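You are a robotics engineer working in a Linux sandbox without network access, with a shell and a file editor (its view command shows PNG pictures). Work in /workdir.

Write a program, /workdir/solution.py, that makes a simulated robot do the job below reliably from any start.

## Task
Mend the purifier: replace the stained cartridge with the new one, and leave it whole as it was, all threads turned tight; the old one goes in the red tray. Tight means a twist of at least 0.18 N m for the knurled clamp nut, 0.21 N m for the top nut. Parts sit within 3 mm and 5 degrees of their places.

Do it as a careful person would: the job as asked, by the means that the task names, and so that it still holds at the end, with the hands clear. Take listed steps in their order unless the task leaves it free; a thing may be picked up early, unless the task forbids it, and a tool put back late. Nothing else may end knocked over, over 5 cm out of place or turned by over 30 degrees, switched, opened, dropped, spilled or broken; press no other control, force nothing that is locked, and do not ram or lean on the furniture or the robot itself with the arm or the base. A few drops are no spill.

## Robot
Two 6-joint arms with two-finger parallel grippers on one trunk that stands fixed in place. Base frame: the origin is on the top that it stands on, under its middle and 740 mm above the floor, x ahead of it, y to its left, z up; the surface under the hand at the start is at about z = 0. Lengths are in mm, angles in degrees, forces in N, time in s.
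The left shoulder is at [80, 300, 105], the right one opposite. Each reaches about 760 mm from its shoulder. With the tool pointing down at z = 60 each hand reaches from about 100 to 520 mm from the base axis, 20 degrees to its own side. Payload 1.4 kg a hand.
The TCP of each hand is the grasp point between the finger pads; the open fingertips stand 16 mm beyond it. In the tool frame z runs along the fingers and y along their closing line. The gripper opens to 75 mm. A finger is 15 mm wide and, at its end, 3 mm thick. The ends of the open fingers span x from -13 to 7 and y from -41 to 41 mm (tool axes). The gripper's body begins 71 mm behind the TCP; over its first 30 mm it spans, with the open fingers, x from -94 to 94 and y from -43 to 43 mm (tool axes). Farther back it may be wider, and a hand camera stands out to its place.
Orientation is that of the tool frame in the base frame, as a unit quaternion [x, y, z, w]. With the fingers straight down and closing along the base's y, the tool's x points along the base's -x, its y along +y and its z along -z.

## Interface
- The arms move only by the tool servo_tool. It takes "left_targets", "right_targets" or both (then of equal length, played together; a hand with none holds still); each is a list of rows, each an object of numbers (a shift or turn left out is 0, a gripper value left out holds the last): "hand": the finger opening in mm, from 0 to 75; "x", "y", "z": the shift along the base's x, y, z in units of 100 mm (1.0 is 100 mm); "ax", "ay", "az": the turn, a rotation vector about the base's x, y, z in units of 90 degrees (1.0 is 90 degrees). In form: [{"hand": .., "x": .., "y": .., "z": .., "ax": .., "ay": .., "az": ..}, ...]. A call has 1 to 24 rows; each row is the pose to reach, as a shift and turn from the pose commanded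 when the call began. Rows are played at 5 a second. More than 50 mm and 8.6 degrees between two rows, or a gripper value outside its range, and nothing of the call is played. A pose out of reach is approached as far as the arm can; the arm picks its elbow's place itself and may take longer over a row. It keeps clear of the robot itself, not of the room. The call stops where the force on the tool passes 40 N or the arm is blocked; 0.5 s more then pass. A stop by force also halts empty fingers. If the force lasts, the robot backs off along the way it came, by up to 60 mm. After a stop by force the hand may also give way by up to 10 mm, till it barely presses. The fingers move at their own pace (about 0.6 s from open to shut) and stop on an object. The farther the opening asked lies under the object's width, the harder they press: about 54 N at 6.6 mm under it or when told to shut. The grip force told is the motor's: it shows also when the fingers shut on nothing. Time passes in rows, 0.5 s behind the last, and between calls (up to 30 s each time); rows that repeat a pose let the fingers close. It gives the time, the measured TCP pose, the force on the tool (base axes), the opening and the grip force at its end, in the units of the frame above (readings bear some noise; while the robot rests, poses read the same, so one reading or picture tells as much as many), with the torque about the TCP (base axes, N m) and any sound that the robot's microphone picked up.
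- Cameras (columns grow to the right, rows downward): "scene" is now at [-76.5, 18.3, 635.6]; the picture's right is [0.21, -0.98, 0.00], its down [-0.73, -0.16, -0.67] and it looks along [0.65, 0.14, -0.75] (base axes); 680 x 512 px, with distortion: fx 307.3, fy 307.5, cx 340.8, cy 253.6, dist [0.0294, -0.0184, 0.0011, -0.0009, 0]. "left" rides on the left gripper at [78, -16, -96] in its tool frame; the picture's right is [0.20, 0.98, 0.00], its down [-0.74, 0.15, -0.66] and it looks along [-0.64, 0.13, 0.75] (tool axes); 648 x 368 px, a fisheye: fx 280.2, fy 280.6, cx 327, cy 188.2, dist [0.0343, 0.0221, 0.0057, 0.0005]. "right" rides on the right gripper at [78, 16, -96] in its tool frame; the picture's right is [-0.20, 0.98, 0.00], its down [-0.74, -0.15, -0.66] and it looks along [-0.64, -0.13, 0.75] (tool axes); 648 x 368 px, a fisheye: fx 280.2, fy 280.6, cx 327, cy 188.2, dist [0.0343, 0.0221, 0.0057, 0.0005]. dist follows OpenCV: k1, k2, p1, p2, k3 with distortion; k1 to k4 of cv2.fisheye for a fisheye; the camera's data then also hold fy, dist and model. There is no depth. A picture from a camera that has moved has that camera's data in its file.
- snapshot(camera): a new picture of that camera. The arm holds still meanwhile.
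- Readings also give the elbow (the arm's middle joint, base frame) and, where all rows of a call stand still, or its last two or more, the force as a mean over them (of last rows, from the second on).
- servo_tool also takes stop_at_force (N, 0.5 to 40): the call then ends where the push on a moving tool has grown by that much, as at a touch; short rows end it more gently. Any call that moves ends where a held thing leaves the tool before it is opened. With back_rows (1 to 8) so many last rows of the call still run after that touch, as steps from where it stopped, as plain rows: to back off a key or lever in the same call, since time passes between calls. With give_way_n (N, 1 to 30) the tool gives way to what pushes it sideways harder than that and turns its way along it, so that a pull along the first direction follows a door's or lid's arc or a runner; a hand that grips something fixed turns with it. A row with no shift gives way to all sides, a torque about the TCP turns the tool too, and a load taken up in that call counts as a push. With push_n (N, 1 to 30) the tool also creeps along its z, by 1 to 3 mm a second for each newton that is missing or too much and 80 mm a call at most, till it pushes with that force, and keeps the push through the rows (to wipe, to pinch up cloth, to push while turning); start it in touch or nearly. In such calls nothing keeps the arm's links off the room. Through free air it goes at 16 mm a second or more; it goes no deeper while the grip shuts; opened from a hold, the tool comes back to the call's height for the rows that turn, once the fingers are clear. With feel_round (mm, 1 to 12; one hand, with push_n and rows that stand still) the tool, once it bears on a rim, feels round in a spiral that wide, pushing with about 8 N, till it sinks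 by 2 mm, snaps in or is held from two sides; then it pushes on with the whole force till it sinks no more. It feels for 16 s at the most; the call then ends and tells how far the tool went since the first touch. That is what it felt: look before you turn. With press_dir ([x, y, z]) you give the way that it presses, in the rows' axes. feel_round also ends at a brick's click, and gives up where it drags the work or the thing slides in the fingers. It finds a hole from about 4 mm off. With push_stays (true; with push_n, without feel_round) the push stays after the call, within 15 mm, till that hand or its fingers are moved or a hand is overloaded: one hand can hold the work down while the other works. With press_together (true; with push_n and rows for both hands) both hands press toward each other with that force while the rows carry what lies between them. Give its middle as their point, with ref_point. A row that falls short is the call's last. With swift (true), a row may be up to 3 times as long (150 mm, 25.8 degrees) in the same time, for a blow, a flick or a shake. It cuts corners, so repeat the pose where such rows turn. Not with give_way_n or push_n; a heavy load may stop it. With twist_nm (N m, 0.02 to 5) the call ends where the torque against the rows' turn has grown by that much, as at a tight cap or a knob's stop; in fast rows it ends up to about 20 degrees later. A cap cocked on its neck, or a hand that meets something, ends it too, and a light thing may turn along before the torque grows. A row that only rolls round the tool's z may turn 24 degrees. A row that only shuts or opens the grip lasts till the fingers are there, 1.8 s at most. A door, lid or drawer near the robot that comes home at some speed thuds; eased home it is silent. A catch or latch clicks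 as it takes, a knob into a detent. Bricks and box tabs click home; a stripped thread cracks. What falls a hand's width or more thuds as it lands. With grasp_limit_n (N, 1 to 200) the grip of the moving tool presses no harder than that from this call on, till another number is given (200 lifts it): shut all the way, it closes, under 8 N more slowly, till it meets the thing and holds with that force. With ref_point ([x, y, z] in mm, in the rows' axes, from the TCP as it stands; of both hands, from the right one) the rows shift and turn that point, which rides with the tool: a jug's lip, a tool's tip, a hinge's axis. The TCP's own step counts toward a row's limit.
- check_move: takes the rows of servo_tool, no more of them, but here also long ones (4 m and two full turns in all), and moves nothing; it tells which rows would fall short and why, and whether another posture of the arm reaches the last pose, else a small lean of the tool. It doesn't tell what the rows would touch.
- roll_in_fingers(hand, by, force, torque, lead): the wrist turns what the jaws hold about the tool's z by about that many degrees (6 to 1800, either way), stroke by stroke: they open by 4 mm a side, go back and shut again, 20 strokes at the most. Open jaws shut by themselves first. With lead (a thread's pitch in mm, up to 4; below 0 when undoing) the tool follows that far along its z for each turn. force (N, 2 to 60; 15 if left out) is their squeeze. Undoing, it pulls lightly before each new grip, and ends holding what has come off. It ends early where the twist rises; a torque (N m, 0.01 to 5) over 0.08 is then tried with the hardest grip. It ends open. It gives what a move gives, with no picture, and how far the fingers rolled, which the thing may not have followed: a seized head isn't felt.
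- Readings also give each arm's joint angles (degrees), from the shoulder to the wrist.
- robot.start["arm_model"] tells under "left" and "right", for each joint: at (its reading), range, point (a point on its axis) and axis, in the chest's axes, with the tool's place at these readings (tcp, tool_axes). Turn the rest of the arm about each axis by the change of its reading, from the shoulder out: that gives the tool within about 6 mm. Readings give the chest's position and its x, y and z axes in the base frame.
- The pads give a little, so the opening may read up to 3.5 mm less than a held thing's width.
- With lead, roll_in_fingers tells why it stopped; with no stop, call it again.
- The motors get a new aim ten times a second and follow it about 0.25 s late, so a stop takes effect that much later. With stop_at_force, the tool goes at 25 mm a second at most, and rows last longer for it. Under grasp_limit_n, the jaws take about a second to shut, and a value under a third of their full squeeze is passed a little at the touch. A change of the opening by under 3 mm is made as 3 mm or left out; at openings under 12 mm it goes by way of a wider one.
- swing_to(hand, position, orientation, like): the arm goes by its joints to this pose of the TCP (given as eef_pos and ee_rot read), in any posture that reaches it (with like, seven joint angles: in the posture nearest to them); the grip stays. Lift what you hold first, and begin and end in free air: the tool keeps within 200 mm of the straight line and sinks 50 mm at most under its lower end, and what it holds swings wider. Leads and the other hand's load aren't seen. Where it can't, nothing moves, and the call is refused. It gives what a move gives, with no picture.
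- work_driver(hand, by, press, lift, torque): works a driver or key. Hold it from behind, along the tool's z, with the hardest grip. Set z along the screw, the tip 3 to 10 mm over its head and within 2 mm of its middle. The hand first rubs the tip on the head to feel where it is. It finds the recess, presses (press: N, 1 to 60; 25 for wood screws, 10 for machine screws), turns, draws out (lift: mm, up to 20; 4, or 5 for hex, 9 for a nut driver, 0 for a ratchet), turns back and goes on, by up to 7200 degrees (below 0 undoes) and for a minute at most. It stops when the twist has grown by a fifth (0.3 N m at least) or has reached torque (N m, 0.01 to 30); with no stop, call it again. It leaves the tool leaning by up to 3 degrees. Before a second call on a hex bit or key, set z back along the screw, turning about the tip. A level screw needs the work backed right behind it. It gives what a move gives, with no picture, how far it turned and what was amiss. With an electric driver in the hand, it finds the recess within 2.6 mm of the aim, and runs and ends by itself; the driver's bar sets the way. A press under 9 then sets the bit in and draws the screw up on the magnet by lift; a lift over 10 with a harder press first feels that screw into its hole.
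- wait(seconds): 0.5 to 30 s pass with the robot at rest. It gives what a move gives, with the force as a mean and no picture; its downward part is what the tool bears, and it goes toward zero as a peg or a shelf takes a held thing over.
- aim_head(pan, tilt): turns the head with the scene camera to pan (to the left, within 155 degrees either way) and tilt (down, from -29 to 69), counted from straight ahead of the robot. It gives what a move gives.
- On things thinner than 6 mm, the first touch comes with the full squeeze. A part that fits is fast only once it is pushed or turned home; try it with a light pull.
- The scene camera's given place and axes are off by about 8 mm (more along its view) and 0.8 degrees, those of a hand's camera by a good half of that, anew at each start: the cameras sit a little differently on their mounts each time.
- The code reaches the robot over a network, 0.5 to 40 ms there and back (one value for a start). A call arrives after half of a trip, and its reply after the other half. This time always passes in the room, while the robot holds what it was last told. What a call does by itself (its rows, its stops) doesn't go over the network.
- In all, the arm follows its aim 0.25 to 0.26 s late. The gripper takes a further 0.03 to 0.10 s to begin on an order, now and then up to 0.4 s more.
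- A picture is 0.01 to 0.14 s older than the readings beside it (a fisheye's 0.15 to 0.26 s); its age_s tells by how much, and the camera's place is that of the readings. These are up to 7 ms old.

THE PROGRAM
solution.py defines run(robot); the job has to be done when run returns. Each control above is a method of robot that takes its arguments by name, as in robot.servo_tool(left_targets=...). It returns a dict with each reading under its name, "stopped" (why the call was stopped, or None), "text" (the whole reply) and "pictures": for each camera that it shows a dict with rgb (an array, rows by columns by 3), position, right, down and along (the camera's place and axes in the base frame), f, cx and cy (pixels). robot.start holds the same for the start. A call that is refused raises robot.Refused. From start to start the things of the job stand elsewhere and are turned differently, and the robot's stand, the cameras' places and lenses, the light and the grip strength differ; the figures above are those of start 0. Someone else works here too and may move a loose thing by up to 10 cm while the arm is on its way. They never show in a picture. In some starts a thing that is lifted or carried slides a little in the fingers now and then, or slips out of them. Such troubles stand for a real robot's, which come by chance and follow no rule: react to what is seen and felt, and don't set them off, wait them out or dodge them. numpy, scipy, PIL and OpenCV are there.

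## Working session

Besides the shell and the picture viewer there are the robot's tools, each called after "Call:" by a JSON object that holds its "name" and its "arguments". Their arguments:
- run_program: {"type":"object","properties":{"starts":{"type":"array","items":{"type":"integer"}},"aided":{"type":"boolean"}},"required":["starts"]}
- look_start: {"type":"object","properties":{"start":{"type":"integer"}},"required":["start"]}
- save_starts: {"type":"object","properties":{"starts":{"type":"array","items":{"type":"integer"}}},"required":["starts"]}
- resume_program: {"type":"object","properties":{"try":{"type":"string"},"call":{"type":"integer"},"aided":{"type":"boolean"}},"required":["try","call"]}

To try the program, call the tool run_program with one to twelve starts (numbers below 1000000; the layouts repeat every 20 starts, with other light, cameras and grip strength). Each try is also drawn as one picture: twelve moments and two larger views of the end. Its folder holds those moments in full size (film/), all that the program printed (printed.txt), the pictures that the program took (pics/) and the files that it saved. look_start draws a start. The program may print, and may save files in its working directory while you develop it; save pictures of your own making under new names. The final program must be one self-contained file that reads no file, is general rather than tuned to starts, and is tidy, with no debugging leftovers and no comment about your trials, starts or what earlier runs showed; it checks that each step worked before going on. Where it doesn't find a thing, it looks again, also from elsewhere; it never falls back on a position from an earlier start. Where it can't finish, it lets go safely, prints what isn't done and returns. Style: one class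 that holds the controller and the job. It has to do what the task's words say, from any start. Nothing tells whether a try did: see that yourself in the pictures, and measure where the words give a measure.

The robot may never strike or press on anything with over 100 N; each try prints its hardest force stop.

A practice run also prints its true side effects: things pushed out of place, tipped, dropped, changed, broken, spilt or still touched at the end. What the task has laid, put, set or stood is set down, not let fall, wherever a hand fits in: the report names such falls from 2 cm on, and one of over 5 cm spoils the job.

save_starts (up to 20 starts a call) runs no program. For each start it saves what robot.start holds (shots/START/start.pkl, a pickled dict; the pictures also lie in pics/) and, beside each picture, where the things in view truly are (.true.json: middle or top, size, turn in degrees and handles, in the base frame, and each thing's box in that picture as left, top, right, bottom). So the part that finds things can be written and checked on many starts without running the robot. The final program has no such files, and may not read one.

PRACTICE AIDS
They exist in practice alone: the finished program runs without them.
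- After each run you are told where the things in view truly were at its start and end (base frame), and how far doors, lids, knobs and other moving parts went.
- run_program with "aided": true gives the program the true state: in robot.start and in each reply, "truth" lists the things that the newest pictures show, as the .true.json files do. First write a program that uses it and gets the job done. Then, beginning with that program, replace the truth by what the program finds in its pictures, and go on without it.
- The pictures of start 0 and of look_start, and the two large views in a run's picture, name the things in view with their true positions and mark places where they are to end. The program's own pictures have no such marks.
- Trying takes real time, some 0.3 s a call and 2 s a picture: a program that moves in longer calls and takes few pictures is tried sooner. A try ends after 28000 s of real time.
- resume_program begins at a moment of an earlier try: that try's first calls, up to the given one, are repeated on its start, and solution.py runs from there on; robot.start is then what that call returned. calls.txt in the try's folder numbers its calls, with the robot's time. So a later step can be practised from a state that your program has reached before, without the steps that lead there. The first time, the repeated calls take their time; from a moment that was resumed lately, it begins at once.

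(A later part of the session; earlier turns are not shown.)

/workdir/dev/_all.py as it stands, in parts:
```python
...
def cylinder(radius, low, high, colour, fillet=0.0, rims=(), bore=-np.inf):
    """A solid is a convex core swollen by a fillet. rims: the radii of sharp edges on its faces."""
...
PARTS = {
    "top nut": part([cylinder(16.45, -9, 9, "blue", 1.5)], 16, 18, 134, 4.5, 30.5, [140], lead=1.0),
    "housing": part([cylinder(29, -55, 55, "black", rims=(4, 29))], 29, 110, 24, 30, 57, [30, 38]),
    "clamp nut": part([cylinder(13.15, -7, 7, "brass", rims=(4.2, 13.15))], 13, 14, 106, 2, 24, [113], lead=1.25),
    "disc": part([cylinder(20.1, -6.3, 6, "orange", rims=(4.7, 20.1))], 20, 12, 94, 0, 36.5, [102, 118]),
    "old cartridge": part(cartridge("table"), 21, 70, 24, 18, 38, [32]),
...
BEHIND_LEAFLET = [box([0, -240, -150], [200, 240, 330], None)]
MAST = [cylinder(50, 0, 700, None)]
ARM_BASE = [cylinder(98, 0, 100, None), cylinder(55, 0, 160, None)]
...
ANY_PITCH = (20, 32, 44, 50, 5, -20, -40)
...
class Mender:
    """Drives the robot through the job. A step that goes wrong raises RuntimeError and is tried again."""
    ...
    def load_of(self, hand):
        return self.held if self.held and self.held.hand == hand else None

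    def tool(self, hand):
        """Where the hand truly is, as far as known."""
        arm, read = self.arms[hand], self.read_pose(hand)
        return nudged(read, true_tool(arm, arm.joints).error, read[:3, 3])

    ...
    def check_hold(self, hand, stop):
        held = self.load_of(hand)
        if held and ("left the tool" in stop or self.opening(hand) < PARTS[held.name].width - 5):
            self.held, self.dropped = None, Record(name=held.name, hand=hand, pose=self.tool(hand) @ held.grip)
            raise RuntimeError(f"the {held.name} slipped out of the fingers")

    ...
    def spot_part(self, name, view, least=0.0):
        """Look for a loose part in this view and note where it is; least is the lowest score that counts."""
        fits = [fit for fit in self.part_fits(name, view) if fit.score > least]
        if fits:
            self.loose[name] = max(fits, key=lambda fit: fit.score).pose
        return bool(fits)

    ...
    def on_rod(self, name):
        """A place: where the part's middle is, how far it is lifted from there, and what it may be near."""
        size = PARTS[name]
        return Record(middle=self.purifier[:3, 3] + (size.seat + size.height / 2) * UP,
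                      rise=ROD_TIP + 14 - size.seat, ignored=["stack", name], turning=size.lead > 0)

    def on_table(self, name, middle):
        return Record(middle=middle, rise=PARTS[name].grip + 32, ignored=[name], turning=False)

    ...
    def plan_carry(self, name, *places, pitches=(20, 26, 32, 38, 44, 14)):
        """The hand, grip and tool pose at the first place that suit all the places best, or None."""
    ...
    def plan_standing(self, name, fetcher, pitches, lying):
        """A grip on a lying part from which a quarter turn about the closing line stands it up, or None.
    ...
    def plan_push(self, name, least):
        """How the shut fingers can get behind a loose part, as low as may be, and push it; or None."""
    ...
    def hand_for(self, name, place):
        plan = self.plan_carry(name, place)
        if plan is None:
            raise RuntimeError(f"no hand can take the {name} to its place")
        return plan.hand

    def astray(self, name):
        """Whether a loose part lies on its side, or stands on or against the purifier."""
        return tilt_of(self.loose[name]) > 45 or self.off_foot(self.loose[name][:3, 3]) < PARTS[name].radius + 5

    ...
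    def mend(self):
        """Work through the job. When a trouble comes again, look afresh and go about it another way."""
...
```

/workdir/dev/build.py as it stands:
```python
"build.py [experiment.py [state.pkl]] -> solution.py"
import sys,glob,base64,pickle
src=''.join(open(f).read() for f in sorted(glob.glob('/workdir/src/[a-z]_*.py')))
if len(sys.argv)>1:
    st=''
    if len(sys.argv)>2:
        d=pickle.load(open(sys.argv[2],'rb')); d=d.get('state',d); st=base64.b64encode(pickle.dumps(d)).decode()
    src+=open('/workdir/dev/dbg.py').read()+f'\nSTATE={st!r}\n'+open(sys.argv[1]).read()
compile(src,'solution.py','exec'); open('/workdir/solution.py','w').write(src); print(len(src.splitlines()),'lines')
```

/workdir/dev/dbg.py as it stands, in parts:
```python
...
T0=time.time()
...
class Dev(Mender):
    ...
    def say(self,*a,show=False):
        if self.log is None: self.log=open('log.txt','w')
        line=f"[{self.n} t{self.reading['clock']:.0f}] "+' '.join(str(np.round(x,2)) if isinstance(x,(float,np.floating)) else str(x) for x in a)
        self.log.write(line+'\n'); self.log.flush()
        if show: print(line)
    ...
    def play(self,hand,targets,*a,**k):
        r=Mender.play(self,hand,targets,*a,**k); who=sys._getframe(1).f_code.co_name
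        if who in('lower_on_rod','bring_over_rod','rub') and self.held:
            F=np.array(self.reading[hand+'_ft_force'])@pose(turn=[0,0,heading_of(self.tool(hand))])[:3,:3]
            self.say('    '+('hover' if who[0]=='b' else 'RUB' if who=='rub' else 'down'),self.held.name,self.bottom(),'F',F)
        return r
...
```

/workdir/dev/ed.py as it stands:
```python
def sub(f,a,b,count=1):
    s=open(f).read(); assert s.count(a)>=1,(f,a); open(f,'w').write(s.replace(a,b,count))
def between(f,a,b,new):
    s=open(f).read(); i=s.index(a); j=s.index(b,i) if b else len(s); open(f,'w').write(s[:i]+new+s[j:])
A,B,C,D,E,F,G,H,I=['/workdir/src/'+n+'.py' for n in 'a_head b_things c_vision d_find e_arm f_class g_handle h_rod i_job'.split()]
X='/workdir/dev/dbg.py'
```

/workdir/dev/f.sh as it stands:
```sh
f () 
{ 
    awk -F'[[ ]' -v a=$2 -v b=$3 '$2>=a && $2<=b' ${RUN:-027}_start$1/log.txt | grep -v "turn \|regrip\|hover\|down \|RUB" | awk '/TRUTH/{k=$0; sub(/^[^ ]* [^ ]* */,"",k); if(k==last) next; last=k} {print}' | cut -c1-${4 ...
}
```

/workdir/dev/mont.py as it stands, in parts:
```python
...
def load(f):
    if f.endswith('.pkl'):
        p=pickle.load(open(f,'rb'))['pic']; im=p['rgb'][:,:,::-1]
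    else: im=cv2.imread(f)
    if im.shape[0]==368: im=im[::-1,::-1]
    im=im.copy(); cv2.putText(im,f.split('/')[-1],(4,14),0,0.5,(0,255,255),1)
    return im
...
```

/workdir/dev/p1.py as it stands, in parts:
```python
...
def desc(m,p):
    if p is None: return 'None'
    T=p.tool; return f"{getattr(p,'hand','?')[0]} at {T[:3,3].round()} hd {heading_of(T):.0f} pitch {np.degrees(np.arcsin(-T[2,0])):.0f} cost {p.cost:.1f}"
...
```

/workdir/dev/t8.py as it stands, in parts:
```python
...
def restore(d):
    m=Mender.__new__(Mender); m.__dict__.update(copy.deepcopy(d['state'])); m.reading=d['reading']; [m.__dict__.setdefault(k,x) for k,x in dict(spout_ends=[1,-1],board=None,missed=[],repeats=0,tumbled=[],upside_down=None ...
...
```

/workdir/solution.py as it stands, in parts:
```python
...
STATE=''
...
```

View /workdir/runs/027_start60/film/11_761s.png

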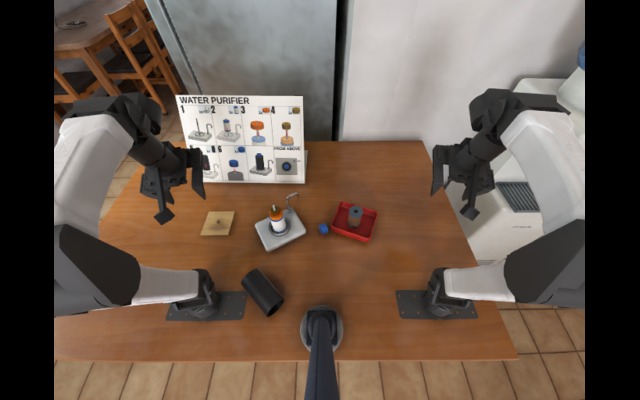

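```bash
cd /workdir/dev; python - <<'E'
from ed import *
sub(B,'MAST = [cylinder(50, 0, 700, None)]','MAST = [cylinder(52, 0, 30, None), cylinder(35, 0, 700, None)]')
E
cat > p5.py <<'E'
from t8 import *
from p1 import desc
for r,n,name in (('027_start60',70,'top nut'),('027_start66',74,'top nut'),('027_start60',409,'housing')):
    d=pickle.load(open(f'/workdir/runs/{r}/v{n}.pkl','rb')); m,v=restore(d); t=time.time()
    print(m.spot_part(name,v),m.loose[name][:3,3],m.loose[name][:3,2],m.astray(name),f'{time.time()-t:.1f}s')
    f=m.hand_for(name,m.on_rod(name))
    if name=='housing':
        p=m.plan_standing(name,f,(38,44,-40,-46),False) or m.plan_standing(name,f,(20,5,-20),True); print(desc(m,p),p and p.lying)
    else: print(desc(m,m.plan_carry(name,m.on_table(name,m.loose[name][:3,3]),pitches=ANY_PITCH)))
    q=m.plan_push(name,3); print('push',desc(m,q),q and q.way,f'{time.time()-t:.1f}s')
E
python p5.py; python p1.py | cut -c1-120
```

```text
True [263.6  121.43 148.7 ] [0. 0. 1.] True 0.4s
l at [260. 122. 159.] hd -11 pitch 20 cost 8.3
push l at [275. 149. 157.] hd -30 pitch 20 cost 31.8 [-0.5  -0.87  0.  ] 1.6s
True [195.94 110.91 149.07] [0. 0. 1.] True 0.3s
l at [192. 112. 160.] hd -9 pitch 20 cost 9.5
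push l at [181. 137. 157.] hd -60 pitch 20 cost 29.8 [ 0.5  -0.87  0.  ] 1.3s
True [214.08  45.19  44.01] [0.82 0.5  0.27] True 1.0s
l at [191.  31.  45.] hd -148 pitch -40 cost 13.6 False
push l at [281.  88.  55.] hd -90 pitch 0 cost 23.6 [-0.85 -0.52  0.  ] 6.8s
0 direct l at [341. 313.  66.] hd 3 pitch 20 cost 0.0 0.0s
1 lying l at [272. 306.  27.] hd -259 pitch -40 cost 15.6 ? at [155.  47.  55.] hd -54 pitch 50 cost 12.6 1.0s
2 direct l at [327. 277.  66.] hd -5 pitch 20 cost 0.0 0.0s
3 lying l at [382. 273.  26.] hd 3 pitch 38 cost 17.0 ? at [317. 426.  57.] hd -245 pitch -52 cost 13.9 2.3s
4 direct l at [323. 160.  66.] hd -28 pitch 26 cost 0.0 0.4s
5 direct l at [292. 393.  66.] hd 22 pitch 20 cost 1.5 0.0s
6 direct l at [231. 313.  66.] hd 50 pitch 20 cost 5.6 0.2s
7 direct l at [276. 231.  66.] hd 13 pitch 20 cost 3.0 0.7s
8 lying l at [334. 416.  26.] hd -253 pitch 38 cost 20.1 ? at [185.  64.  57.] hd 42 pitch -52 cost 14.1 2.7s
9 direct l at [236. 154.  66.] hd -9 pitch 20 cost 3.0 0.1s
10 direct l at [307. 338.  66.] hd 24 pitch 20 cost 1.5 0.1s
11 direct l at [257. 287.  66.] hd 42 pitch 20 cost 4.5 0.1s
12 lying l at [308. 263.  26.] hd -81 pitch 38 cost 27.8 ? at [341. 166.  57.] hd 78 pitch -52 cost 20.1 5.0s
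13 lying l at [347. 186.  26.] hd 2 pitch 38 cost 28.8 ? at [164.  45.  57.] hd 51 pitch -52 cost 23.7 1.5s
14 lying l at [334. 202.  26.] hd 4 pitch 38 cost 18.5 ? at [166.  42.  57.] hd 21 pitch -52 cost 14.0 1.4s
15 direct l at [283. 159.  66.] hd -32 pitch 20 cost 0.0 0.2s
16 direct l at [239. 144.  66.] hd -26 pitch 20 cost 2.4 0.1s
17 lying l at [409. 374.  26.] hd 52 pitch 38 cost 18.0 ? at [185. -16.  57.] hd 36 pitch -52 cost 14.7 3.0s
18 direct l at [307. 192.  66.] hd -24 pitch 20 cost 0.0 0.3s
19 direct l at [328. 210.  66.] hd -19 pitch 20 cost 0.0 0.1s
```

```bash
cd /workdir/runs; grep -H "END" 022_*/log.txt | cut -c1-90; cd ../dev; cat > r6.py <<'E'
import random
MOST_SETBACKS=14
class Dev2(Dev):
    """lets go of parts on purpose soon after they are lifted, to practise recovering them"""
    began=0; armed=None; left=4; chance=0.45
    def step(self):
        self.began=self.n; return Dev.step(self)
    def state(self): return {k:v for k,v in Dev.state(self).items() if k not in('armed',)}
    def call(self,control,**k):
        if self.n-self.began>330 or self.reading['clock']>1500: raise KeyboardInterrupt('step too long')
        return Dev.call(self,control,**k)
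    def shut(self,hand,name,grip,*a):
        r=Dev.shut(self,hand,name,grip,*a); self.armed=None
        if r and self.left and self.rng.random()<self.chance and self.reading['clock']<1000: self.armed=(self.tool(hand)[:3,3],self.rng.uniform(42,85))
        return r
    def push(self,name):
        self.say('PUSH',name,self.loose[name][:3,3],self.loose[name][:3,2],show=True); Dev.push(self,name); self.say('PUSHED',self.loose[name][:3,3],self.loose[name][:3,2],show=True)
    def play(self,hand,targets,*a,**k):
        held=self.load_of(hand)
        if held and self.armed:
            far=[i for i,T in enumerate(targets) if norm(T[:3,3]-self.armed[0])>self.armed[1]]
            if far:
                i=far[0]; self.armed=None; self.left-=1; self.watch=(held.name,); rows=[*targets[:i+2]]; rows+=[rows[-1]]*(i+3-len(rows))
                self.held=None; Mender.play(self,hand,rows,{max(i-1,0):min(75,PARTS[held.name].width+7)},touching=k.get('touching',False)); self.held=held
                self.say('INDUCED',held.name,(self.tool(hand)@held.grip)[:3,3],show=True); self.check_hold(hand,'left the tool')
        return Dev.play(self,hand,targets,*a,**k)
def run(robot):
    m=Dev2(robot); m.rng=random.Random(int(abs(robot.start['pictures']['scene']['rgb'].astype(float).sum())))
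    if STATE: m.__dict__.update(pickle.loads(base64.b64decode(STATE)))
    try: m.mend()
    except BaseException: m.say(traceback.format_exc()[-300:],show=True)
    m.say('END fitted',len(m.fitted),f'wall {time.time()-T0:.0f}',show=True)
E
sed -i "s/who=sys._getframe(1).f_code.co_name/who=sys._getframe(1).f_code.co_name; who=sys._getframe(2).f_code.co_name if who=='play' else who/" dbg.py; python build.py r6.py; python smoke.py | tail -5
```

```text
022_start41/log.txt:[504 t871] END fitted 5 wall 1968
022_start43/log.txt:[453 t764] END fitted 5 wall 1787
022_start44/log.txt:[172 t343] END fitted 0 wall 852
022_start48/log.txt:[486 t799] END fitted 5 wall 1822
022_start50/log.txt:[440 t731] END fitted 5 wall 1704
022_start52/log.txt:[471 t801] END fitted 5 wall 1862
022_start53/log.txt:[494 t838] END fitted 5 wall 2135
022_start54/log.txt:[451 t772] END fitted 5 wall 1904
022_start55/log.txt:[470 t798] END fitted 5 wall 1832
022_start57/log.txt:[483 t808] END fitted 5 wall 2012
022_start58/log.txt:[426 t688] END fitted 2 wall 1758
022_start59/log.txt:[444 t757] END fitted 5 wall 1767
1968 lines
Setback: the left camera doesn't make out the purifier.
Setback: the left camera doesn't make out the purifier.
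Setback: the left camera doesn't make out the purifier.
Not done: the new cartridge is not fitted; the disc is not fitted; the clamp nut is not fitted; the housing is not fitted; the top nut is not fitted; the old cartridge is not in the red tray.
[339 t0] END fitted 0 wall 56
```

Call:
{"name": "run_program", "arguments": {"starts": [61,63,64,68,70,72,73,74,76,77,78,79], "aided": true}}

```text
start 61: the program ran to its end; ended at 421 s after 225 calls; force stops 0; side effects: none; picture: runs/028_start61/film.png
truly, at the start (base frame, mm): purifier foot middle [242.0, -68.0, 72.0], turned -122.0 degrees; new cartridge middle [276.0, 286.0, 19.0], turned -169.0 degrees; purifier housing middle [248.0, -58.0, 79.0], turned -122.0 degrees; top nut middle [248.0, -58.0, 143.0], turned -122.0 degrees; scrap top [245.0, -307.0, 4.0], turned -64.0 degrees; purifier leaflet middle [542.0, 209.0, 133.0], turned -87.0 degrees; red tray middle [245.0, -307.0, 15.0], turned -64.0 degrees; spare board middle [260.0, 190.0, 10.0], turned -90.0 degrees
truly, at the end (base frame, mm): purifier foot middle [244.0, -72.0, 72.0], turned -119.0 degrees; new cartridge middle [139.0, 25.0, 35.0], turned 9.0 degrees; purifier housing middle [249.0, -61.0, 79.0], turned -119.0 degrees; top nut middle [384.0, -172.0, 9.0], turned -54.0 degrees; scrap top [245.0, -307.0, 4.0], turned -64.0 degrees; red tray middle [245.0, -307.0, 15.0], turned -64.0 degrees; spare board middle [260.0, 190.0, 10.0], turned -90.0 degrees; purifier leaflet middle [542.0, 209.0, 133.0], turned -87.0 degrees
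[39 t58] INDUCED new cartridge [271.  279.7 130.9]
Setback: the new cartridge slipped out of the fingers.
[120 t215] INDUCED housing [250.2 -64.8 169. ]
Setback: the housing slipped out of the fingers.
Setback: the purifier was not where it was expected.
Setback: the purifier was not where it was expected.
Setback: the purifier was not where it was expected.
Setback: the purifier was not where it was expected.
Setback: the purifier was not where it was expected.
Setback: the purifier was not where it was expected.
Setback: the purifier was not where it was expected.
Setback: the purifier was not where it was expected.
Setback: the purifier was not where it was expected.
Setback: the purifier was not where it was expected.
Setback: the purifier was not where it was expected.
Setback: the purifier was not where it was expected.
Not done: the new cartridge is not fitted; the disc is not fitted; the clamp nut is not fitted; the housing is not fitted; the top nut is not fitted; the old cartridge is not in the red tray.
[225 t421] END fitted 0 wall 1767

start 63: the program ran to its end; ended at 978 s after 627 calls; force stops 0; side effects: none; picture: runs/028_start63/film.png
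truly, at the start (base frame, mm): purifier foot middle [191.0, 89.0, 72.0], turned -99.0 degrees; new cartridge middle [404.0, 274.0, 19.0], turned 93.0 degrees; purifier housing middle [193.0, 101.0, 79.0], turned -99.0 degrees; top nut middle [193.0, 101.0, 143.0], turned -99.0 degrees; scrap top [306.0, -205.0, 4.0], turned -68.0 degrees; spare board middle [310.0, 240.0, 10.0], turned -90.0 degrees; red tray middle [306.0, -205.0, 15.0], turned -68.0 degrees; purifier leaflet middle [599.0, 234.0, 133.0], turned -85.0 degrees
truly, at the end (base frame, mm): purifier foot middle [187.0, 94.0, 72.0], turned -93.0 degrees; purifier housing middle [188.0, 106.0, 79.0], turned -98.0 degrees; top nut middle [315.0, 418.0, 16.0], turned 56.0 degrees; stained cartridge middle [303.0, -208.0, 39.0], turned -179.0 degrees; scrap top [306.0, -205.0, 4.0], turned -68.0 degrees; red tray middle [306.0, -205.0, 15.0], turned -68.0 degrees; spare board middle [310.0, 240.0, 10.0], turned -90.0 degrees; purifier leaflet middle [599.0, 234.0, 133.0], turned -85.0 degrees
[89 t157] INDUCED top nut [249.6  63.6 215.1]
Setback: the top nut slipped out of the fingers.
[99 t167] INDUCED housing [189.9  86.4 157.5]
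Setback: the housing slipped out of the fingers.
[110 t178] INDUCED housing [190.1  84.5 154.5]
Setback: the housing slipped out of the fingers.
Setback: the purifier was not where it was expected.
[223 t376] INDUCED old cartridge [186.9  88.5 140.5]
Setback: the old cartridge slipped out of the fingers.
Setback: the top nut sits badly in the fingers.
Setback: the top nut sits badly in the fingers.
Setback: the top nut sits badly in the fingers.
Setback: the top nut sits badly in the fingers.
Setback: the top nut sits badly in the fingers.
Setback: the top nut sits badly in the fingers.
Setback: the top nut sits badly in the fingers.
Setback: the top nut sits badly in the fingers.
Setback: the top nut sits badly in the fingers.
Not done: the top nut is not fitted.
[627 t978] END fitted 4 wall 4615

start 64: the program ran to its end; ended at 371 s after 211 calls; force stops 0; side effects: none; picture: runs/028_start64/film.png
truly, at the start (base frame, mm): purifier foot middle [372.0, -52.0, 72.0], turned -64.0 degrees; new cartridge middle [327.0, 158.0, 43.0], turned 100.0 degrees; purifier housing middle [367.0, -41.0, 79.0], turned -64.0 degrees; top nut middle [367.0, -41.0, 143.0], turned -64.0 degrees; scrap top [306.0, -307.0, 4.0], turned -91.0 degrees; red tray middle [306.0, -307.0, 15.0], turned -91.0 degrees; spare board middle [310.0, 190.0, 10.0], turned -90.0 degrees; purifier leaflet middle [583.0, 167.0, 133.0], turned -90.0 degrees
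truly, at the end (base frame, mm): purifier foot middle [374.0, -49.0, 72.0], turned -66.0 degrees; new cartridge middle [327.0, 158.0, 43.0], turned 100.0 degrees; purifier housing middle [370.0, -37.0, 93.0], turned -66.0 degrees; top nut middle [226.0, -154.0, 16.0], turned -159.0 degrees; stained cartridge middle [369.0, -38.0, 59.0], turned -66.0 degrees; scrap top [306.0, -307.0, 4.0], turned -91.0 degrees; red tray middle [306.0, -307.0, 15.0], turned -91.0 degrees; spare board middle [310.0, 190.0, 10.0], turned -90.0 degrees; purifier leaflet middle [583.0, 167.0, 133.0], turned -90.0 degrees
[71 t125] INDUCED top nut [300.3 -37.4 211.3]
Setback: the top nut slipped out of the fingers.
[85 t143] INDUCED housing [369.9 -43.6 169.6]
Setback: the housing slipped out of the fingers.
Setback: the purifier was not where it was expected.
Setback: the purifier was not where it was expected.
Setback: the purifier was not where it was expected.
Setback: the purifier was not where it was expected.
Setback: the purifier was not where it was expected.
Setback: the purifier was not where it was expected.
Setback: the purifier was not where it was expected.
Setback: the purifier was not where it was expected.
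Setback: the purifier was not where it was expected.
Setback: the purifier was not where it was expected.
Setback: the purifier was not where it was expected.
Setback: the purifier was not where it was expected.
Not done: the new cartridge is not fitted; the disc is not fitted; the clamp nut is not fitted; the housing is not fitted; the top nut is not fitted; the old cartridge is not in the red tray.
[211 t371] END fitted 0 wall 1543

start 68: the program ran to its end; ended at 879 s after 523 calls; force stops 0; side effects: none; picture: runs/028_start68/film.png
truly, at the start (base frame, mm): purifier foot middle [400.0, 132.0, 72.0], turned -91.0 degrees; new cartridge middle [327.0, 438.0, 19.0], turned 17.0 degrees; purifier housing middle [400.0, 144.0, 79.0], turned -91.0 degrees; top nut middle [400.0, 144.0, 143.0], turned -91.0 degrees; scrap top [296.0, -116.0, 4.0], turned -88.0 degrees; spare board middle [310.0, 340.0, 10.0], turned -90.0 degrees; purifier leaflet middle [607.0, 230.0, 133.0], turned -93.0 degrees; red tray middle [296.0, -116.0, 15.0], turned -88.0 degrees
truly, at the end (base frame, mm): purifier foot middle [401.0, 132.0, 72.0], turned -91.0 degrees; purifier housing middle [402.0, 145.0, 79.0], turned -90.0 degrees; top nut middle [401.0, 144.0, 143.0], turned -100.0 degrees; stained cartridge middle [293.0, -116.0, 39.0], turned -111.0 degrees; scrap top [296.0, -116.0, 4.0], turned -88.0 degrees; spare board middle [312.0, 345.0, 10.0], turned -94.0 degrees; red tray middle [296.0, -116.0, 15.0], turned -88.0 degrees; purifier leaflet middle [607.0, 230.0, 133.0], turned -93.0 degrees
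[162 t306] INDUCED clamp nut [394.5 136.3 202.3]
Setback: the clamp nut slipped out of the fingers.
[220 t382] INDUCED new cartridge [228.8  48.9 161.3]
Setback: the new cartridge slipped out of the fingers.
[279 t450] INDUCED disc [311.7 186.2 107.4]
Setback: the disc slipped out of the fingers.
Setback: the clamp nut sits badly in the fingers.
[342 t524] INDUCED clamp nut [225.5  70.2  88.3]
Setback: the clamp nut slipped out of the fingers.
The purifier is mended.
[523 t880] END fitted 5 wall 4461

start 70: the program ran to its end; ended at 923 s after 537 calls; force stops 0; side effects: none; picture: runs/028_start70/film.png
truly, at the start (base frame, mm): purifier foot middle [399.0, 112.0, 72.0], turned -90.0 degrees; new cartridge middle [310.0, 340.0, 43.0], turned -90.0 degrees; purifier housing middle [399.0, 125.0, 79.0], turned -90.0 degrees; top nut middle [399.0, 125.0, 143.0], turned -90.0 degrees; scrap top [317.0, -77.0, 4.0], turned -104.0 degrees; spare board middle [310.0, 340.0, 10.0], turned -90.0 degrees; purifier leaflet middle [591.0, 157.0, 133.0], turned -95.0 degrees; red tray middle [317.0, -77.0, 15.0], turned -104.0 degrees
truly, at the end (base frame, mm): purifier foot middle [399.0, 112.0, 72.0], turned -90.0 degrees; purifier housing middle [399.0, 125.0, 79.0], turned -88.0 degrees; top nut middle [399.0, 124.0, 143.0], turned -142.0 degrees; stained cartridge middle [318.0, -75.0, 39.0], turned -105.0 degrees; scrap top [317.0, -77.0, 4.0], turned -104.0 degrees; spare board middle [304.0, 346.0, 10.0], turned -91.0 degrees; red tray middle [317.0, -77.0, 15.0], turned -104.0 degrees; purifier leaflet middle [591.0, 157.0, 133.0], turned -95.0 degrees
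[136 t261] INDUCED clamp nut [372.  111.5 204.8]
Setback: the clamp nut slipped out of the fingers.
[151 t278] INDUCED disc [394.8 118.8 204.7]
Setback: the disc slipped out of the fingers.
[181 t318] INDUCED old cartridge [393.5 119.8 161.2]
Setback: the old cartridge slipped out of the fingers.
[194 t333] INDUCED old cartridge [393.2 121.  132.6]
Setback: the old cartridge slipped out of the fingers.
Setback: the thread doesn't take the clamp nut.
The purifier is mended.
[537 t923] END fitted 5 wall 4592

start 72: the program ran to its end; ended at 1254 s after 789 calls; force stops 0; side effects: none; picture: runs/028_start72/film.png
truly, at the start (base frame, mm): purifier foot middle [190.0, 67.0, 72.0], turned -61.0 degrees; new cartridge middle [312.0, 241.0, 19.0], turned 9.0 degrees; purifier housing middle [184.0, 78.0, 79.0], turned -61.0 degrees; top nut middle [184.0, 78.0, 143.0], turned -61.0 degrees; scrap top [266.0, -175.0, 4.0], turned -96.0 degrees; purifier leaflet middle [534.0, 241.0, 133.0], turned -88.0 degrees; spare board middle [260.0, 340.0, 10.0], turned -90.0 degrees; red tray middle [266.0, -175.0, 15.0], turned -96.0 degrees
truly, at the end (base frame, mm): purifier foot middle [188.0, 68.0, 72.0], turned -60.0 degrees; purifier housing middle [183.0, 80.0, 79.0], turned -59.0 degrees; top nut middle [84.0, -175.0, 9.0], turned -132.0 degrees; stained cartridge middle [265.0, -176.0, 39.0], turned -81.0 degrees; scrap top [266.0, -175.0, 4.0], turned -96.0 degrees; spare board middle [266.0, 336.0, 10.0], turned -89.0 degrees; red tray middle [266.0, -175.0, 15.0], turned -96.0 degrees; purifier leaflet middle [534.0, 241.0, 133.0], turned -88.0 degrees
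[37 t53] INDUCED new cartridge [311.7 244.5  66. ]
Setback: the new cartridge slipped out of the fingers.
[54 t79] INDUCED new cartridge [316.3 184.4  39.4]
Setback: the new cartridge slipped out of the fingers.
[92 t135] INDUCED new cartridge [227.1 510.4 118.1]
Setback: the new cartridge slipped out of the fingers.
[170 t298] INDUCED top nut [174.2   9.1 214.4]
Setback: the top nut slipped out of the fingers.
[789 t1254] ^^^^^^^^^^^^^^^^^^^^^^^
  File "solution.py", line 1946, in call
    if self.n-self.began>330 or self.reading['clock']>1500: raise KeyboardInterrupt('step too long')
                                                            ^^^^^^^^^^^^^^^^^^^^^^^^^^^^^^^^^^^^^^^^
KeyboardInterrupt: step too long

[789 t1254] END fitted 4 wall 5286

start 73: the program ran to its end; ended at 1501 s after 856 calls; force stops 1, the hardest at 40 N; side effects: wf housing is still touched; picture: runs/028_start73/film.png
truly, at the start (base frame, mm): purifier foot middle [257.0, -50.0, 72.0], turned -124.0 degrees; new cartridge middle [369.0, 187.0, 19.0], turned -88.0 degrees; purifier housing middle [264.0, -39.0, 79.0], turned -124.0 degrees; top nut middle [264.0, -39.0, 143.0], turned -124.0 degrees; scrap top [267.0, -262.0, 4.0], turned -87.0 degrees; red tray middle [267.0, -262.0, 15.0], turned -87.0 degrees; purifier leaflet middle [524.0, 151.0, 133.0], turned -86.0 degrees; spare board middle [260.0, 190.0, 10.0], turned -90.0 degrees
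truly, at the end (base frame, mm): purifier foot middle [184.0, -180.0, 72.0], turned -98.0 degrees; new cartridge middle [185.0, -168.0, 59.0], turned 118.0 degrees; purifier housing middle [184.0, -170.0, 93.0], turned -154.0 degrees; top nut middle [152.0, 40.0, 9.0], turned -76.0 degrees; stained cartridge middle [275.0, -296.0, 39.0], turned -143.0 degrees; scrap top [278.0, -297.0, 4.0], turned -74.0 degrees; red tray middle [278.0, -297.0, 15.0], turned -74.0 degrees; spare board middle [260.0, 190.0, 10.0], turned -90.0 degrees
Setback: the right hand fell short.
Setback: the purifier was not where it was expected.
[116 t200] INDUCED top nut [ 200.  -139.6  211.2]
Setback: the top nut slipped out of the fingers.
[305 t507] INDUCED disc [ 412.3 -173.7   83.8]
Setback: the disc slipped out of the fingers.
Setback: the purifier was not where it was expected.
Setback: the housing sits badly in the fingers.
[480 t817] INDUCED housing [ 379.2 -459.4  118.1]
Setback: the housing slipped out of the fingers.
[505 t860] INDUCED housing [ 474.7 -435.    66.2]
Setback: the housing slipped out of the fingers.
Setback: the purifier was not where it was expected.
Setback: the housing doesn't go down the rod.
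Setback: the housing doesn't go down the rod.
[856 t1501] ^^^^^^^^^^^^^^^^^^^^^^^
  File "solution.py", line 1946, in call
    if self.n-self.began>330 or self.reading['clock']>1500: raise KeyboardInterrupt('step too long')
                                                            ^^^^^^^^^^^^^^^^^^^^^^^^^^^^^^^^^^^^^^^^
KeyboardInterrupt: step too long

[856 t1501] END fitted 3 wall 7371

start 74: the program ran to its end; ended at 916 s after 536 calls; force stops 0; side effects: none; picture: runs/028_start74/film.png
truly, at the start (base frame, mm): purifier foot middle [320.0, -82.0, 72.0], turned -126.0 degrees; new cartridge middle [356.0, 204.0, 19.0], turned -86.0 degrees; purifier housing middle [327.0, -72.0, 79.0], turned -126.0 degrees; top nut middle [327.0, -72.0, 143.0], turned -126.0 degrees; scrap top [253.0, -294.0, 4.0], turned -89.0 degrees; red tray middle [253.0, -294.0, 15.0], turned -89.0 degrees; spare board middle [260.0, 190.0, 10.0], turned -90.0 degrees; purifier leaflet middle [552.0, 147.0, 133.0], turned -85.0 degrees
truly, at the end (base frame, mm): purifier foot middle [321.0, -84.0, 72.0], turned -124.0 degrees; new cartridge middle [328.0, -74.0, 59.0], turned 119.0 degrees; purifier housing middle [328.0, -74.0, 79.0], turned -109.0 degrees; top nut middle [328.0, -74.0, 143.0], turned -126.0 degrees; stained cartridge middle [253.0, -294.0, 39.0], turned 138.0 degrees; scrap top [253.0, -294.0, 4.0], turned -89.0 degrees; red tray middle [253.0, -294.0, 15.0], turned -89.0 degrees; spare board middle [261.0, 203.0, 10.0], turned -91.0 degrees; purifier leaflet middle [552.0, 147.0, 133.0], turned -85.0 degrees
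[195 t353] INDUCED old cartridge [322.3 -66.3 138. ]
Setback: the old cartridge slipped out of the fingers.
[208 t368] INDUCED old cartridge [319.2 -66.6 146.1]
Setback: the old cartridge slipped out of the fingers.
[291 t473] INDUCED disc [184.2 -48.7 109.3]
Setback: the disc slipped out of the fingers.
[304 t486] INDUCED disc [189.7 -49.5 106.3]
Setback: the disc slipped out of the fingers.
The purifier is mended.
[536 t916] END fitted 5 wall 4747

start 76: the program ran to its end; ended at 621 s after 349 calls; force stops 12, the hardest at 57 N; side effects: wf scrap was pushed out of place; picture: runs/028_start76/film.png
truly, at the start (base frame, mm): purifier foot middle [178.0, -76.0, 72.0], turned -70.0 degrees; new cartridge middle [242.0, 142.0, 43.0], turned 81.0 degrees; purifier housing middle [174.0, -65.0, 79.0], turned -70.0 degrees; top nut middle [174.0, -65.0, 143.0], turned -70.0 degrees; scrap top [216.0, -354.0, 4.0], turned -63.0 degrees; red tray middle [216.0, -354.0, 15.0], turned -63.0 degrees; purifier leaflet middle [478.0, 64.0, 133.0], turned -94.0 degrees; spare board middle [210.0, 140.0, 10.0], turned -90.0 degrees
truly, at the end (base frame, mm): purifier foot middle [330.0, -249.0, 72.0], turned -2.0 degrees; new cartridge middle [242.0, 142.0, 43.0], turned 81.0 degrees; pressure disc middle [318.0, -248.0, 100.0], turned 24.0 degrees; purifier housing middle [303.0, 412.0, 55.0], turned 6.0 degrees; knurled clamp nut middle [318.0, -248.0, 120.0], turned -110.0 degrees; top nut middle [407.0, -323.0, 9.0], turned -56.0 degrees; stained cartridge middle [318.0, -248.0, 59.0], turned -9.0 degrees; scrap top [171.0, -428.0, 4.0], turned -52.0 degrees; red tray middle [171.0, -428.0, 15.0], turned -52.0 degrees; spare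 board middle [210.0, 140.0, 10.0], turned -90.0 degrees; purifier leaflet middle [478.0, 64.0, 133.0], turned -94.0 degrees
[66 t128] INDUCED top nut [ 249.5 -103.   208.8]
Setback: the top nut slipped out of the fingers.
Setback: the clamp nut slipped out of the fingers.
[235 t413] INDUCED clamp nut [202.9 -98.8 228.5]
Setback: the clamp nut slipped out of the fingers.
Setback: the right hand was stopped.
Setback: the right hand was stopped.
Setback: the right hand was stopped.
Setback: the right hand was stopped.
Setback: the right hand was stopped on its way.
Setback: the right hand was stopped on its way.
Setback: the right hand was stopped.
Setback: the right hand was stopped.
Setback: the right hand was stopped on its way.
Setback: the right hand was stopped on its way.
Setback: the right hand was stopped on its way.
Setback: the right hand was stopped on its way.
Not done: the new cartridge is not fitted; the disc is not fitted; the clamp nut is not fitted; the housing is not fitted; the top nut is not fitted; the old cartridge is not in the red tray.
[349 t620] END fitted 0 wall 3307

start 77: the program ran to its end; ended at 1000 s after 578 calls; force stops 0; side effects: none; picture: runs/028_start77/film.png
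truly, at the start (base frame, mm): purifier foot middle [346.0, 142.0, 72.0], turned -94.0 degrees; new cartridge middle [423.0, 392.0, 19.0], turned 142.0 degrees; purifier housing middle [347.0, 154.0, 79.0], turned -94.0 degrees; top nut middle [347.0, 154.0, 143.0], turned -94.0 degrees; scrap top [314.0, -175.0, 4.0], turned -59.0 degrees; spare board middle [310.0, 340.0, 10.0], turned -90.0 degrees; purifier leaflet middle [574.0, 262.0, 133.0], turned -103.0 degrees; red tray middle [314.0, -175.0, 15.0], turned -59.0 degrees
truly, at the end (base frame, mm): purifier foot middle [347.0, 134.0, 72.0], turned -61.0 degrees; purifier housing middle [341.0, 145.0, 79.0], turned -97.0 degrees; top nut middle [341.0, 144.0, 143.0], turned -31.0 degrees; stained cartridge middle [312.0, -176.0, 39.0], turned -124.0 degrees; scrap top [314.0, -175.0, 4.0], turned -59.0 degrees; spare board middle [310.0, 340.0, 10.0], turned -90.0 degrees; red tray middle [314.0, -175.0, 15.0], turned -59.0 degrees; purifier leaflet middle [574.0, 262.0, 133.0], turned -103.0 degrees
[110 t201] INDUCED housing [354.2 163.3 145.7]
Setback: the housing slipped out of the fingers.
Setback: the purifier was not where it was expected.
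[178 t334] INDUCED clamp nut [357.5 164.  203. ]
Setback: the clamp nut slipped out of the fingers.
[230 t409] INDUCED old cartridge [353.7 158.  137.7]
Setback: the old cartridge slipped out of the fingers.
Setback: the purifier was not where it was expected.
[277 t474] INDUCED new cartridge [189.6 -28.5 132.3]
Setback: the new cartridge slipped out of the fingers.
The purifier is mended.
[578 t1000] END fitted 5 wall 4863

start 78: the program ran to its end; ended at 877 s after 501 calls; force stops 0; side effects: none; picture: runs/028_start78/film.png
truly, at the start (base frame, mm): purifier foot middle [275.0, 26.0, 72.0], turned -126.0 degrees; new cartridge middle [310.0, 190.0, 43.0], turned -90.0 degrees; purifier housing middle [282.0, 36.0, 79.0], turned -126.0 degrees; top nut middle [282.0, 36.0, 143.0], turned -126.0 degrees; scrap top [301.0, -314.0, 4.0], turned -99.0 degrees; red tray middle [301.0, -314.0, 15.0], turned -99.0 degrees; spare board middle [310.0, 190.0, 10.0], turned -90.0 degrees; purifier leaflet middle [588.0, 41.0, 133.0], turned -96.0 degrees
truly, at the end (base frame, mm): purifier foot middle [273.0, 26.0, 72.0], turned -125.0 degrees; purifier housing middle [282.0, 36.0, 79.0], turned -121.0 degrees; top nut middle [280.0, 36.0, 143.0], turned -61.0 degrees; stained cartridge middle [301.0, -313.0, 39.0], turned 148.0 degrees; scrap top [301.0, -314.0, 4.0], turned -99.0 degrees; red tray middle [301.0, -314.0, 15.0], turned -99.0 degrees; spare board middle [308.0, 191.0, 10.0], turned -90.0 degrees; purifier leaflet middle [588.0, 41.0, 133.0], turned -96.0 degrees
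[169 t318] INDUCED old cartridge [277.9  44.9 138.4]
Setback: the old cartridge slipped out of the fingers.
[181 t333] INDUCED old cartridge [278.3  42.9 157.3]
Setback: the old cartridge slipped out of the fingers.
[258 t439] INDUCED disc [123.7  25.7 107.9]
Setback: the disc slipped out of the fingers.
[272 t453] INDUCED disc [119.9  28.6 107.6]
Setback: the disc slipped out of the fingers.
The purifier is mended.
[501 t877] END fitted 5 wall 4568

start 79: the program ran to its end; ended at 846 s after 495 calls; force stops 0; side effects: none; picture: runs/028_start79/film.png
truly, at the start (base frame, mm): purifier foot middle [214.0, 42.0, 72.0], turned -64.0 degrees; new cartridge middle [332.0, 209.0, 43.0], turned -54.0 degrees; purifier housing middle [209.0, 53.0, 79.0], turned -64.0 degrees; top nut middle [209.0, 53.0, 143.0], turned -64.0 degrees; scrap top [304.0, -185.0, 4.0], turned -64.0 degrees; spare board middle [310.0, 240.0, 10.0], turned -90.0 degrees; red tray middle [304.0, -185.0, 15.0], turned -64.0 degrees; purifier leaflet middle [610.0, 116.0, 133.0], turned -92.0 degrees
truly, at the end (base frame, mm): purifier foot middle [209.0, 55.0, 72.0], turned 42.0 degrees; purifier housing middle [200.0, 48.0, 79.0], turned -62.0 degrees; top nut middle [200.0, 47.0, 143.0], turned -170.0 degrees; stained cartridge middle [303.0, -187.0, 39.0], turned 39.0 degrees; scrap top [304.0, -185.0, 4.0], turned -64.0 degrees; spare board middle [310.0, 240.0, 10.0], turned -90.0 degrees; red tray middle [304.0, -185.0, 15.0], turned -64.0 degrees; purifier leaflet middle [610.0, 116.0, 133.0], turned -92.0 degrees
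[67 t122] INDUCED top nut [237.1  91.6 206.6]
Setback: the top nut slipped out of the fingers.
[97 t161] INDUCED housing [212.4  77.9 159. ]
Setback: the housing slipped out of the fingers.
[158 t282] INDUCED clamp nut [214.3  75.9 201.8]
Setback: the clamp nut slipped out of the fingers.
[196 t334] INDUCED disc [210.7  77.1 204.4]
Setback: the disc slipped out of the fingers.
Setback: the clamp nut slipped out of the fingers.
The purifier is mended.
[495 t846] END fitted 5 wall 4337
```

```bash
cd /workdir/runs; export RUN=028; source ../dev/f.sh; cat 028_start73/log.txt | awk -F'[[ ]' '$2>=14 && $2<=92' | cut -c1-215 | grep -v "regrip\|turn " | head -90
```

```text
[22 t18]   spot new cartridge True [372.  192.1  23. ] [-1. -0.  0.] ['0.85/0.77', '0.85/0.77', '0.20/0.38']
[22 t18]   spot tray True [ 273.  -262.6    0. ] ['0.94/0.98', '0.94/0.98', '0.94/0.98']
[24 t25]   travel left [209.8  59.9 196. ] hd -58 pitch 21 miss [ 0.4 -1.4 -0.1] w 60.1
[25 t25]   sight left 240 [-1.5 -7.1  4.8] [-2.4 -2.  -3. ] s0.95 n240 drift [0. 0.] 0.0
[26 t28]   travel left [268.4 336.9 196.3] hd 10 pitch 16 miss [ 0.4 -1.1  0.6] w 74.9
[27 t31]   travel right [ 199.3 -125.4  196.3] hd 51 pitch 17 miss [-1.1 -0.4  0.8] w 60.1
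[28 t31]   sight right 215 [5.9 3.3 3. ] [-0.1 -1.9  1.1] s0.81 n215 drift [0. 0.] 0.0
[29 t34]   travel right [ 268.4 -336.5  196.3] hd -10 pitch 16 miss [ 0.3 -1.1  0.7] w 74.9
[29 t34] checkpoint stack ['top nut'] held None fitted 0 wall 136
[33 t45]   travel right [351.6 191.2  81.4] hd -178 pitch -40 miss [ 0.3 -0.5 -0.5] w 64.0
[34 t45]   spot new cartridge True [376.3 189.   28.1] [-1. -0.  0.] ['1.00/0.96']
[38 t49]   spot new cartridge True [376.7 189.2  25.6] [-1. -0.  0.] ['1.00/0.75']
[39 t51]   before shut new cartridge [ 89.7 225.2  27.7] hd -177.5 F [-0.4, -0.1, 0.7] T [-0.04, 0.0, -0.01] w 64.0
[40 t52]   shut True [106.4 226.6  -9.5] hd -177.5 F [0.0, 0.2, 0.9] T [0.06, 0.18, 0.02] w 37.8
[42 t54]   grip new cartridge S0.78 [-0.9  0.1 -0.4] [-0.2 -0.6  0.3] s0.74 n124 w 37.8
[43 t59]   ! servo_tool None {'right hand out of reach, approached as far as the arm can': 'row 3 (row 3: the arm would meet the other arm; short by 10.0 mm and 0.0 degrees)'}
[44 t64]   ! servo_tool None {'right hand out of reach, approached as far as the arm can': 'row 23 (row 23: joint 4 at its end (1 is at the shoulder); short by 10.0 mm and 4.0 degrees)'}
[46 t67]   ! servo_tool None {'right hand out of reach, approached as far as the arm can': "row 5 (row 5: the arm would meet the robot's body; short by 22.0 mm and 5.0 degrees)"}
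[47 t68]   ! servo_tool None {'right hand out of reach, approached as far as the arm can': "row 1 (row 1: the arm would meet the robot's body; short by 24.0 mm and 5.0 degrees)"}
[48 t69]   ! servo_tool None {'right hand out of reach, approached as far as the arm can': "row 1 (row 1: the arm would meet the robot's body; short by 22.0 mm and 4.0 degrees)"}
[48 t69] SETBACK RuntimeError('the right hand fell short') ['step:1802', 'stand_up:1539', 'park:1499', 'travel:1923', 'travel:964']
[48 t69] checkpoint stack ['top nut'] held new cartridge fitted 0 wall 315
[52 t79]   travel right [ 311.9 -457.6  106.3] hd -17 pitch 49 miss [-0.2 -0.3 -1.2] w 37.8
[53 t79]   grip new cartridge S0.65 [ 8.7 -1.3 -0.4] [ 0.7 -9.  -0.8] s0.17 n32 w 37.8
[54 t82]   travel right [ 367.9 -433.8  109.2] hd -23 pitch 40 miss [-1.9  0.7  2.2] w 37.8
[55 t82]   grip new cartridge S0.62 [-1.5  0.3  1.3] [ 0.1  1.6 -0. ] s0.33 n54 w 37.8
[59 t88]   press 1.9 [ 111.4 -403.7    2. ] hd -23.7 F [-0.6, -0.6, 0.1] T [0.01, 0.07, 0.01] w 37.8
[61 t91] checkpoint stack ['top nut'] held None fitted 0 wall 446
[63 t96]   travel right [267.7 -39.7 180.1] hd 52 pitch 20 miss [-1.1  0.3  1.4] w 53.8
[64 t96]   sight right 0 [0. 0. 0.] [ 0. -0.  0.] s0.02 n5 drift [0. 0.] 0.0
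[66 t101]   travel right [ 268.4 -336.5  196.3] hd -10 pitch 16 miss [-0.5  0.6  0.3] w 74.9
[68 t104]   travel right [ 204.7 -145.3  196.3] hd 47 pitch 16 miss [ 2.  -1.3 -1.4] w 74.9
[69 t104]   sight right 146 [ 0.   0.1 -0.9] [-0.2  0.  -0. ] s0.81 n146 drift [ 0.5 -0.3] 0.7
[69 t104] SETBACK RuntimeError('the purifier was not where it was expected') ['step:1806', 'pull_off:1657', 'grip_on_rod:1598', 'seek_purifier:1195']
[69 t104] checkpoint stack ['top nut'] held None fitted 0 wall 493
[70 t106]   travel right [ 192.5 -159.1  180.1] hd 47 pitch 20 miss [0.3 0.2 1. ] w 53.8
[71 t106]   sight right 170 [-0.1 -0.5  0. ] [-0.   0.1 -0. ] s0.76 n170 drift [0.1 0.5] 0.1
[73 t107]   sight right 203 [-0.1 -0.2 -0.4] [-0.   0.1 -0.1] s0.75 n203 drift [0.1 0.2] 0.1
[76 t110]   before shut top nut [  0.4  -0.4 147.6] hd 46.6 F [0.4, 0.3, 0.2] T [0.0, 0.02, -0.02] w 53.8
[77 t112]   shut True [  0.2  -0.7 134.1] hd 46.6 F [-1.0, 0.0, -0.4] T [0.18, 0.21, 0.08] w 30.8
```

```bash
cd /workdir/runs/028_start73; ls film pics | head -40 | tr '\n' ' '; sed -n 30,52p calls.txt | cut -c1-130; cd ../../dev; cat v1.py; python v1.py 028_start73 34 42 53 64 67
```

```text
film: 00_0s.png 01_48s.png 02_101s.png 03_155s.png 04_250s.png 05_393s.png 06_644s.png 07_761s.png 08_871s.png 09_1027s.png 10_1267s.png 11_1501s.png  pics: 000_left.json 000_left.png 000_right.json 000_right.png 000_scene.json 000_scene.png 007_left.json 007_left.png 009_left.json 009_left.png 011_left.json 011_left.png 017_right.json 017_right.png 019_right.json 019_right.png 021_right.json 021_right.png 022_scene.json 022_scene.png 024_scene.json 024_scene.png 028_left.json 028_left.png 032_right.json 30 42.4 s servo_tool
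31 43.5 s servo_tool
32 44.4 s servo_tool
33 45.3 s servo_tool
34 45.3 s snapshot
35 47.0 s servo_tool
36 48.3 s servo_tool
37 49.2 s servo_tool
38 49.2 s snapshot
39 50.8 s servo_tool
40 52.2 s servo_tool
41 53.9 s servo_tool
42 54.0 s snapshot
43 59.0 s servo_tool
44 64.2 s servo_tool
45 65.9 s servo_tool
46 67.4 s servo_tool
47 68.2 s servo_tool
48 68.9 s servo_tool
49 74.6 s servo_tool
50 76.5 s servo_tool
51 78.0 s servo_tool
52 79.0 s servo_tool
"v1.py run calls... : raw views, turned upright"
from T import *
ims=[]
for c in sys.argv[2:]:
    d=pickle.load(open(glob.glob(f'/workdir/runs/{sys.argv[1]}')[0]+f'/v{c}.pkl','rb')); im=d['pic']['rgb'][:,:,::-1]
    im=im[::-1,::-1] if d['camera']!='scene' else cv2.resize(im,(489,368)); im=np.pad(im,((0,0),(0,648-im.shape[1]),(0,0))).copy(); cv2.putText(im,c,(5,20),0,.7,(0,255,255),2); ims.append(im)
while len(ims)%2: ims.append(0*ims[0])
cv2.imwrite('/workdir/pics/a.png',np.vstack([np.hstack(ims[i:i+2]) for i in range(0,len(ims),2)]))
```

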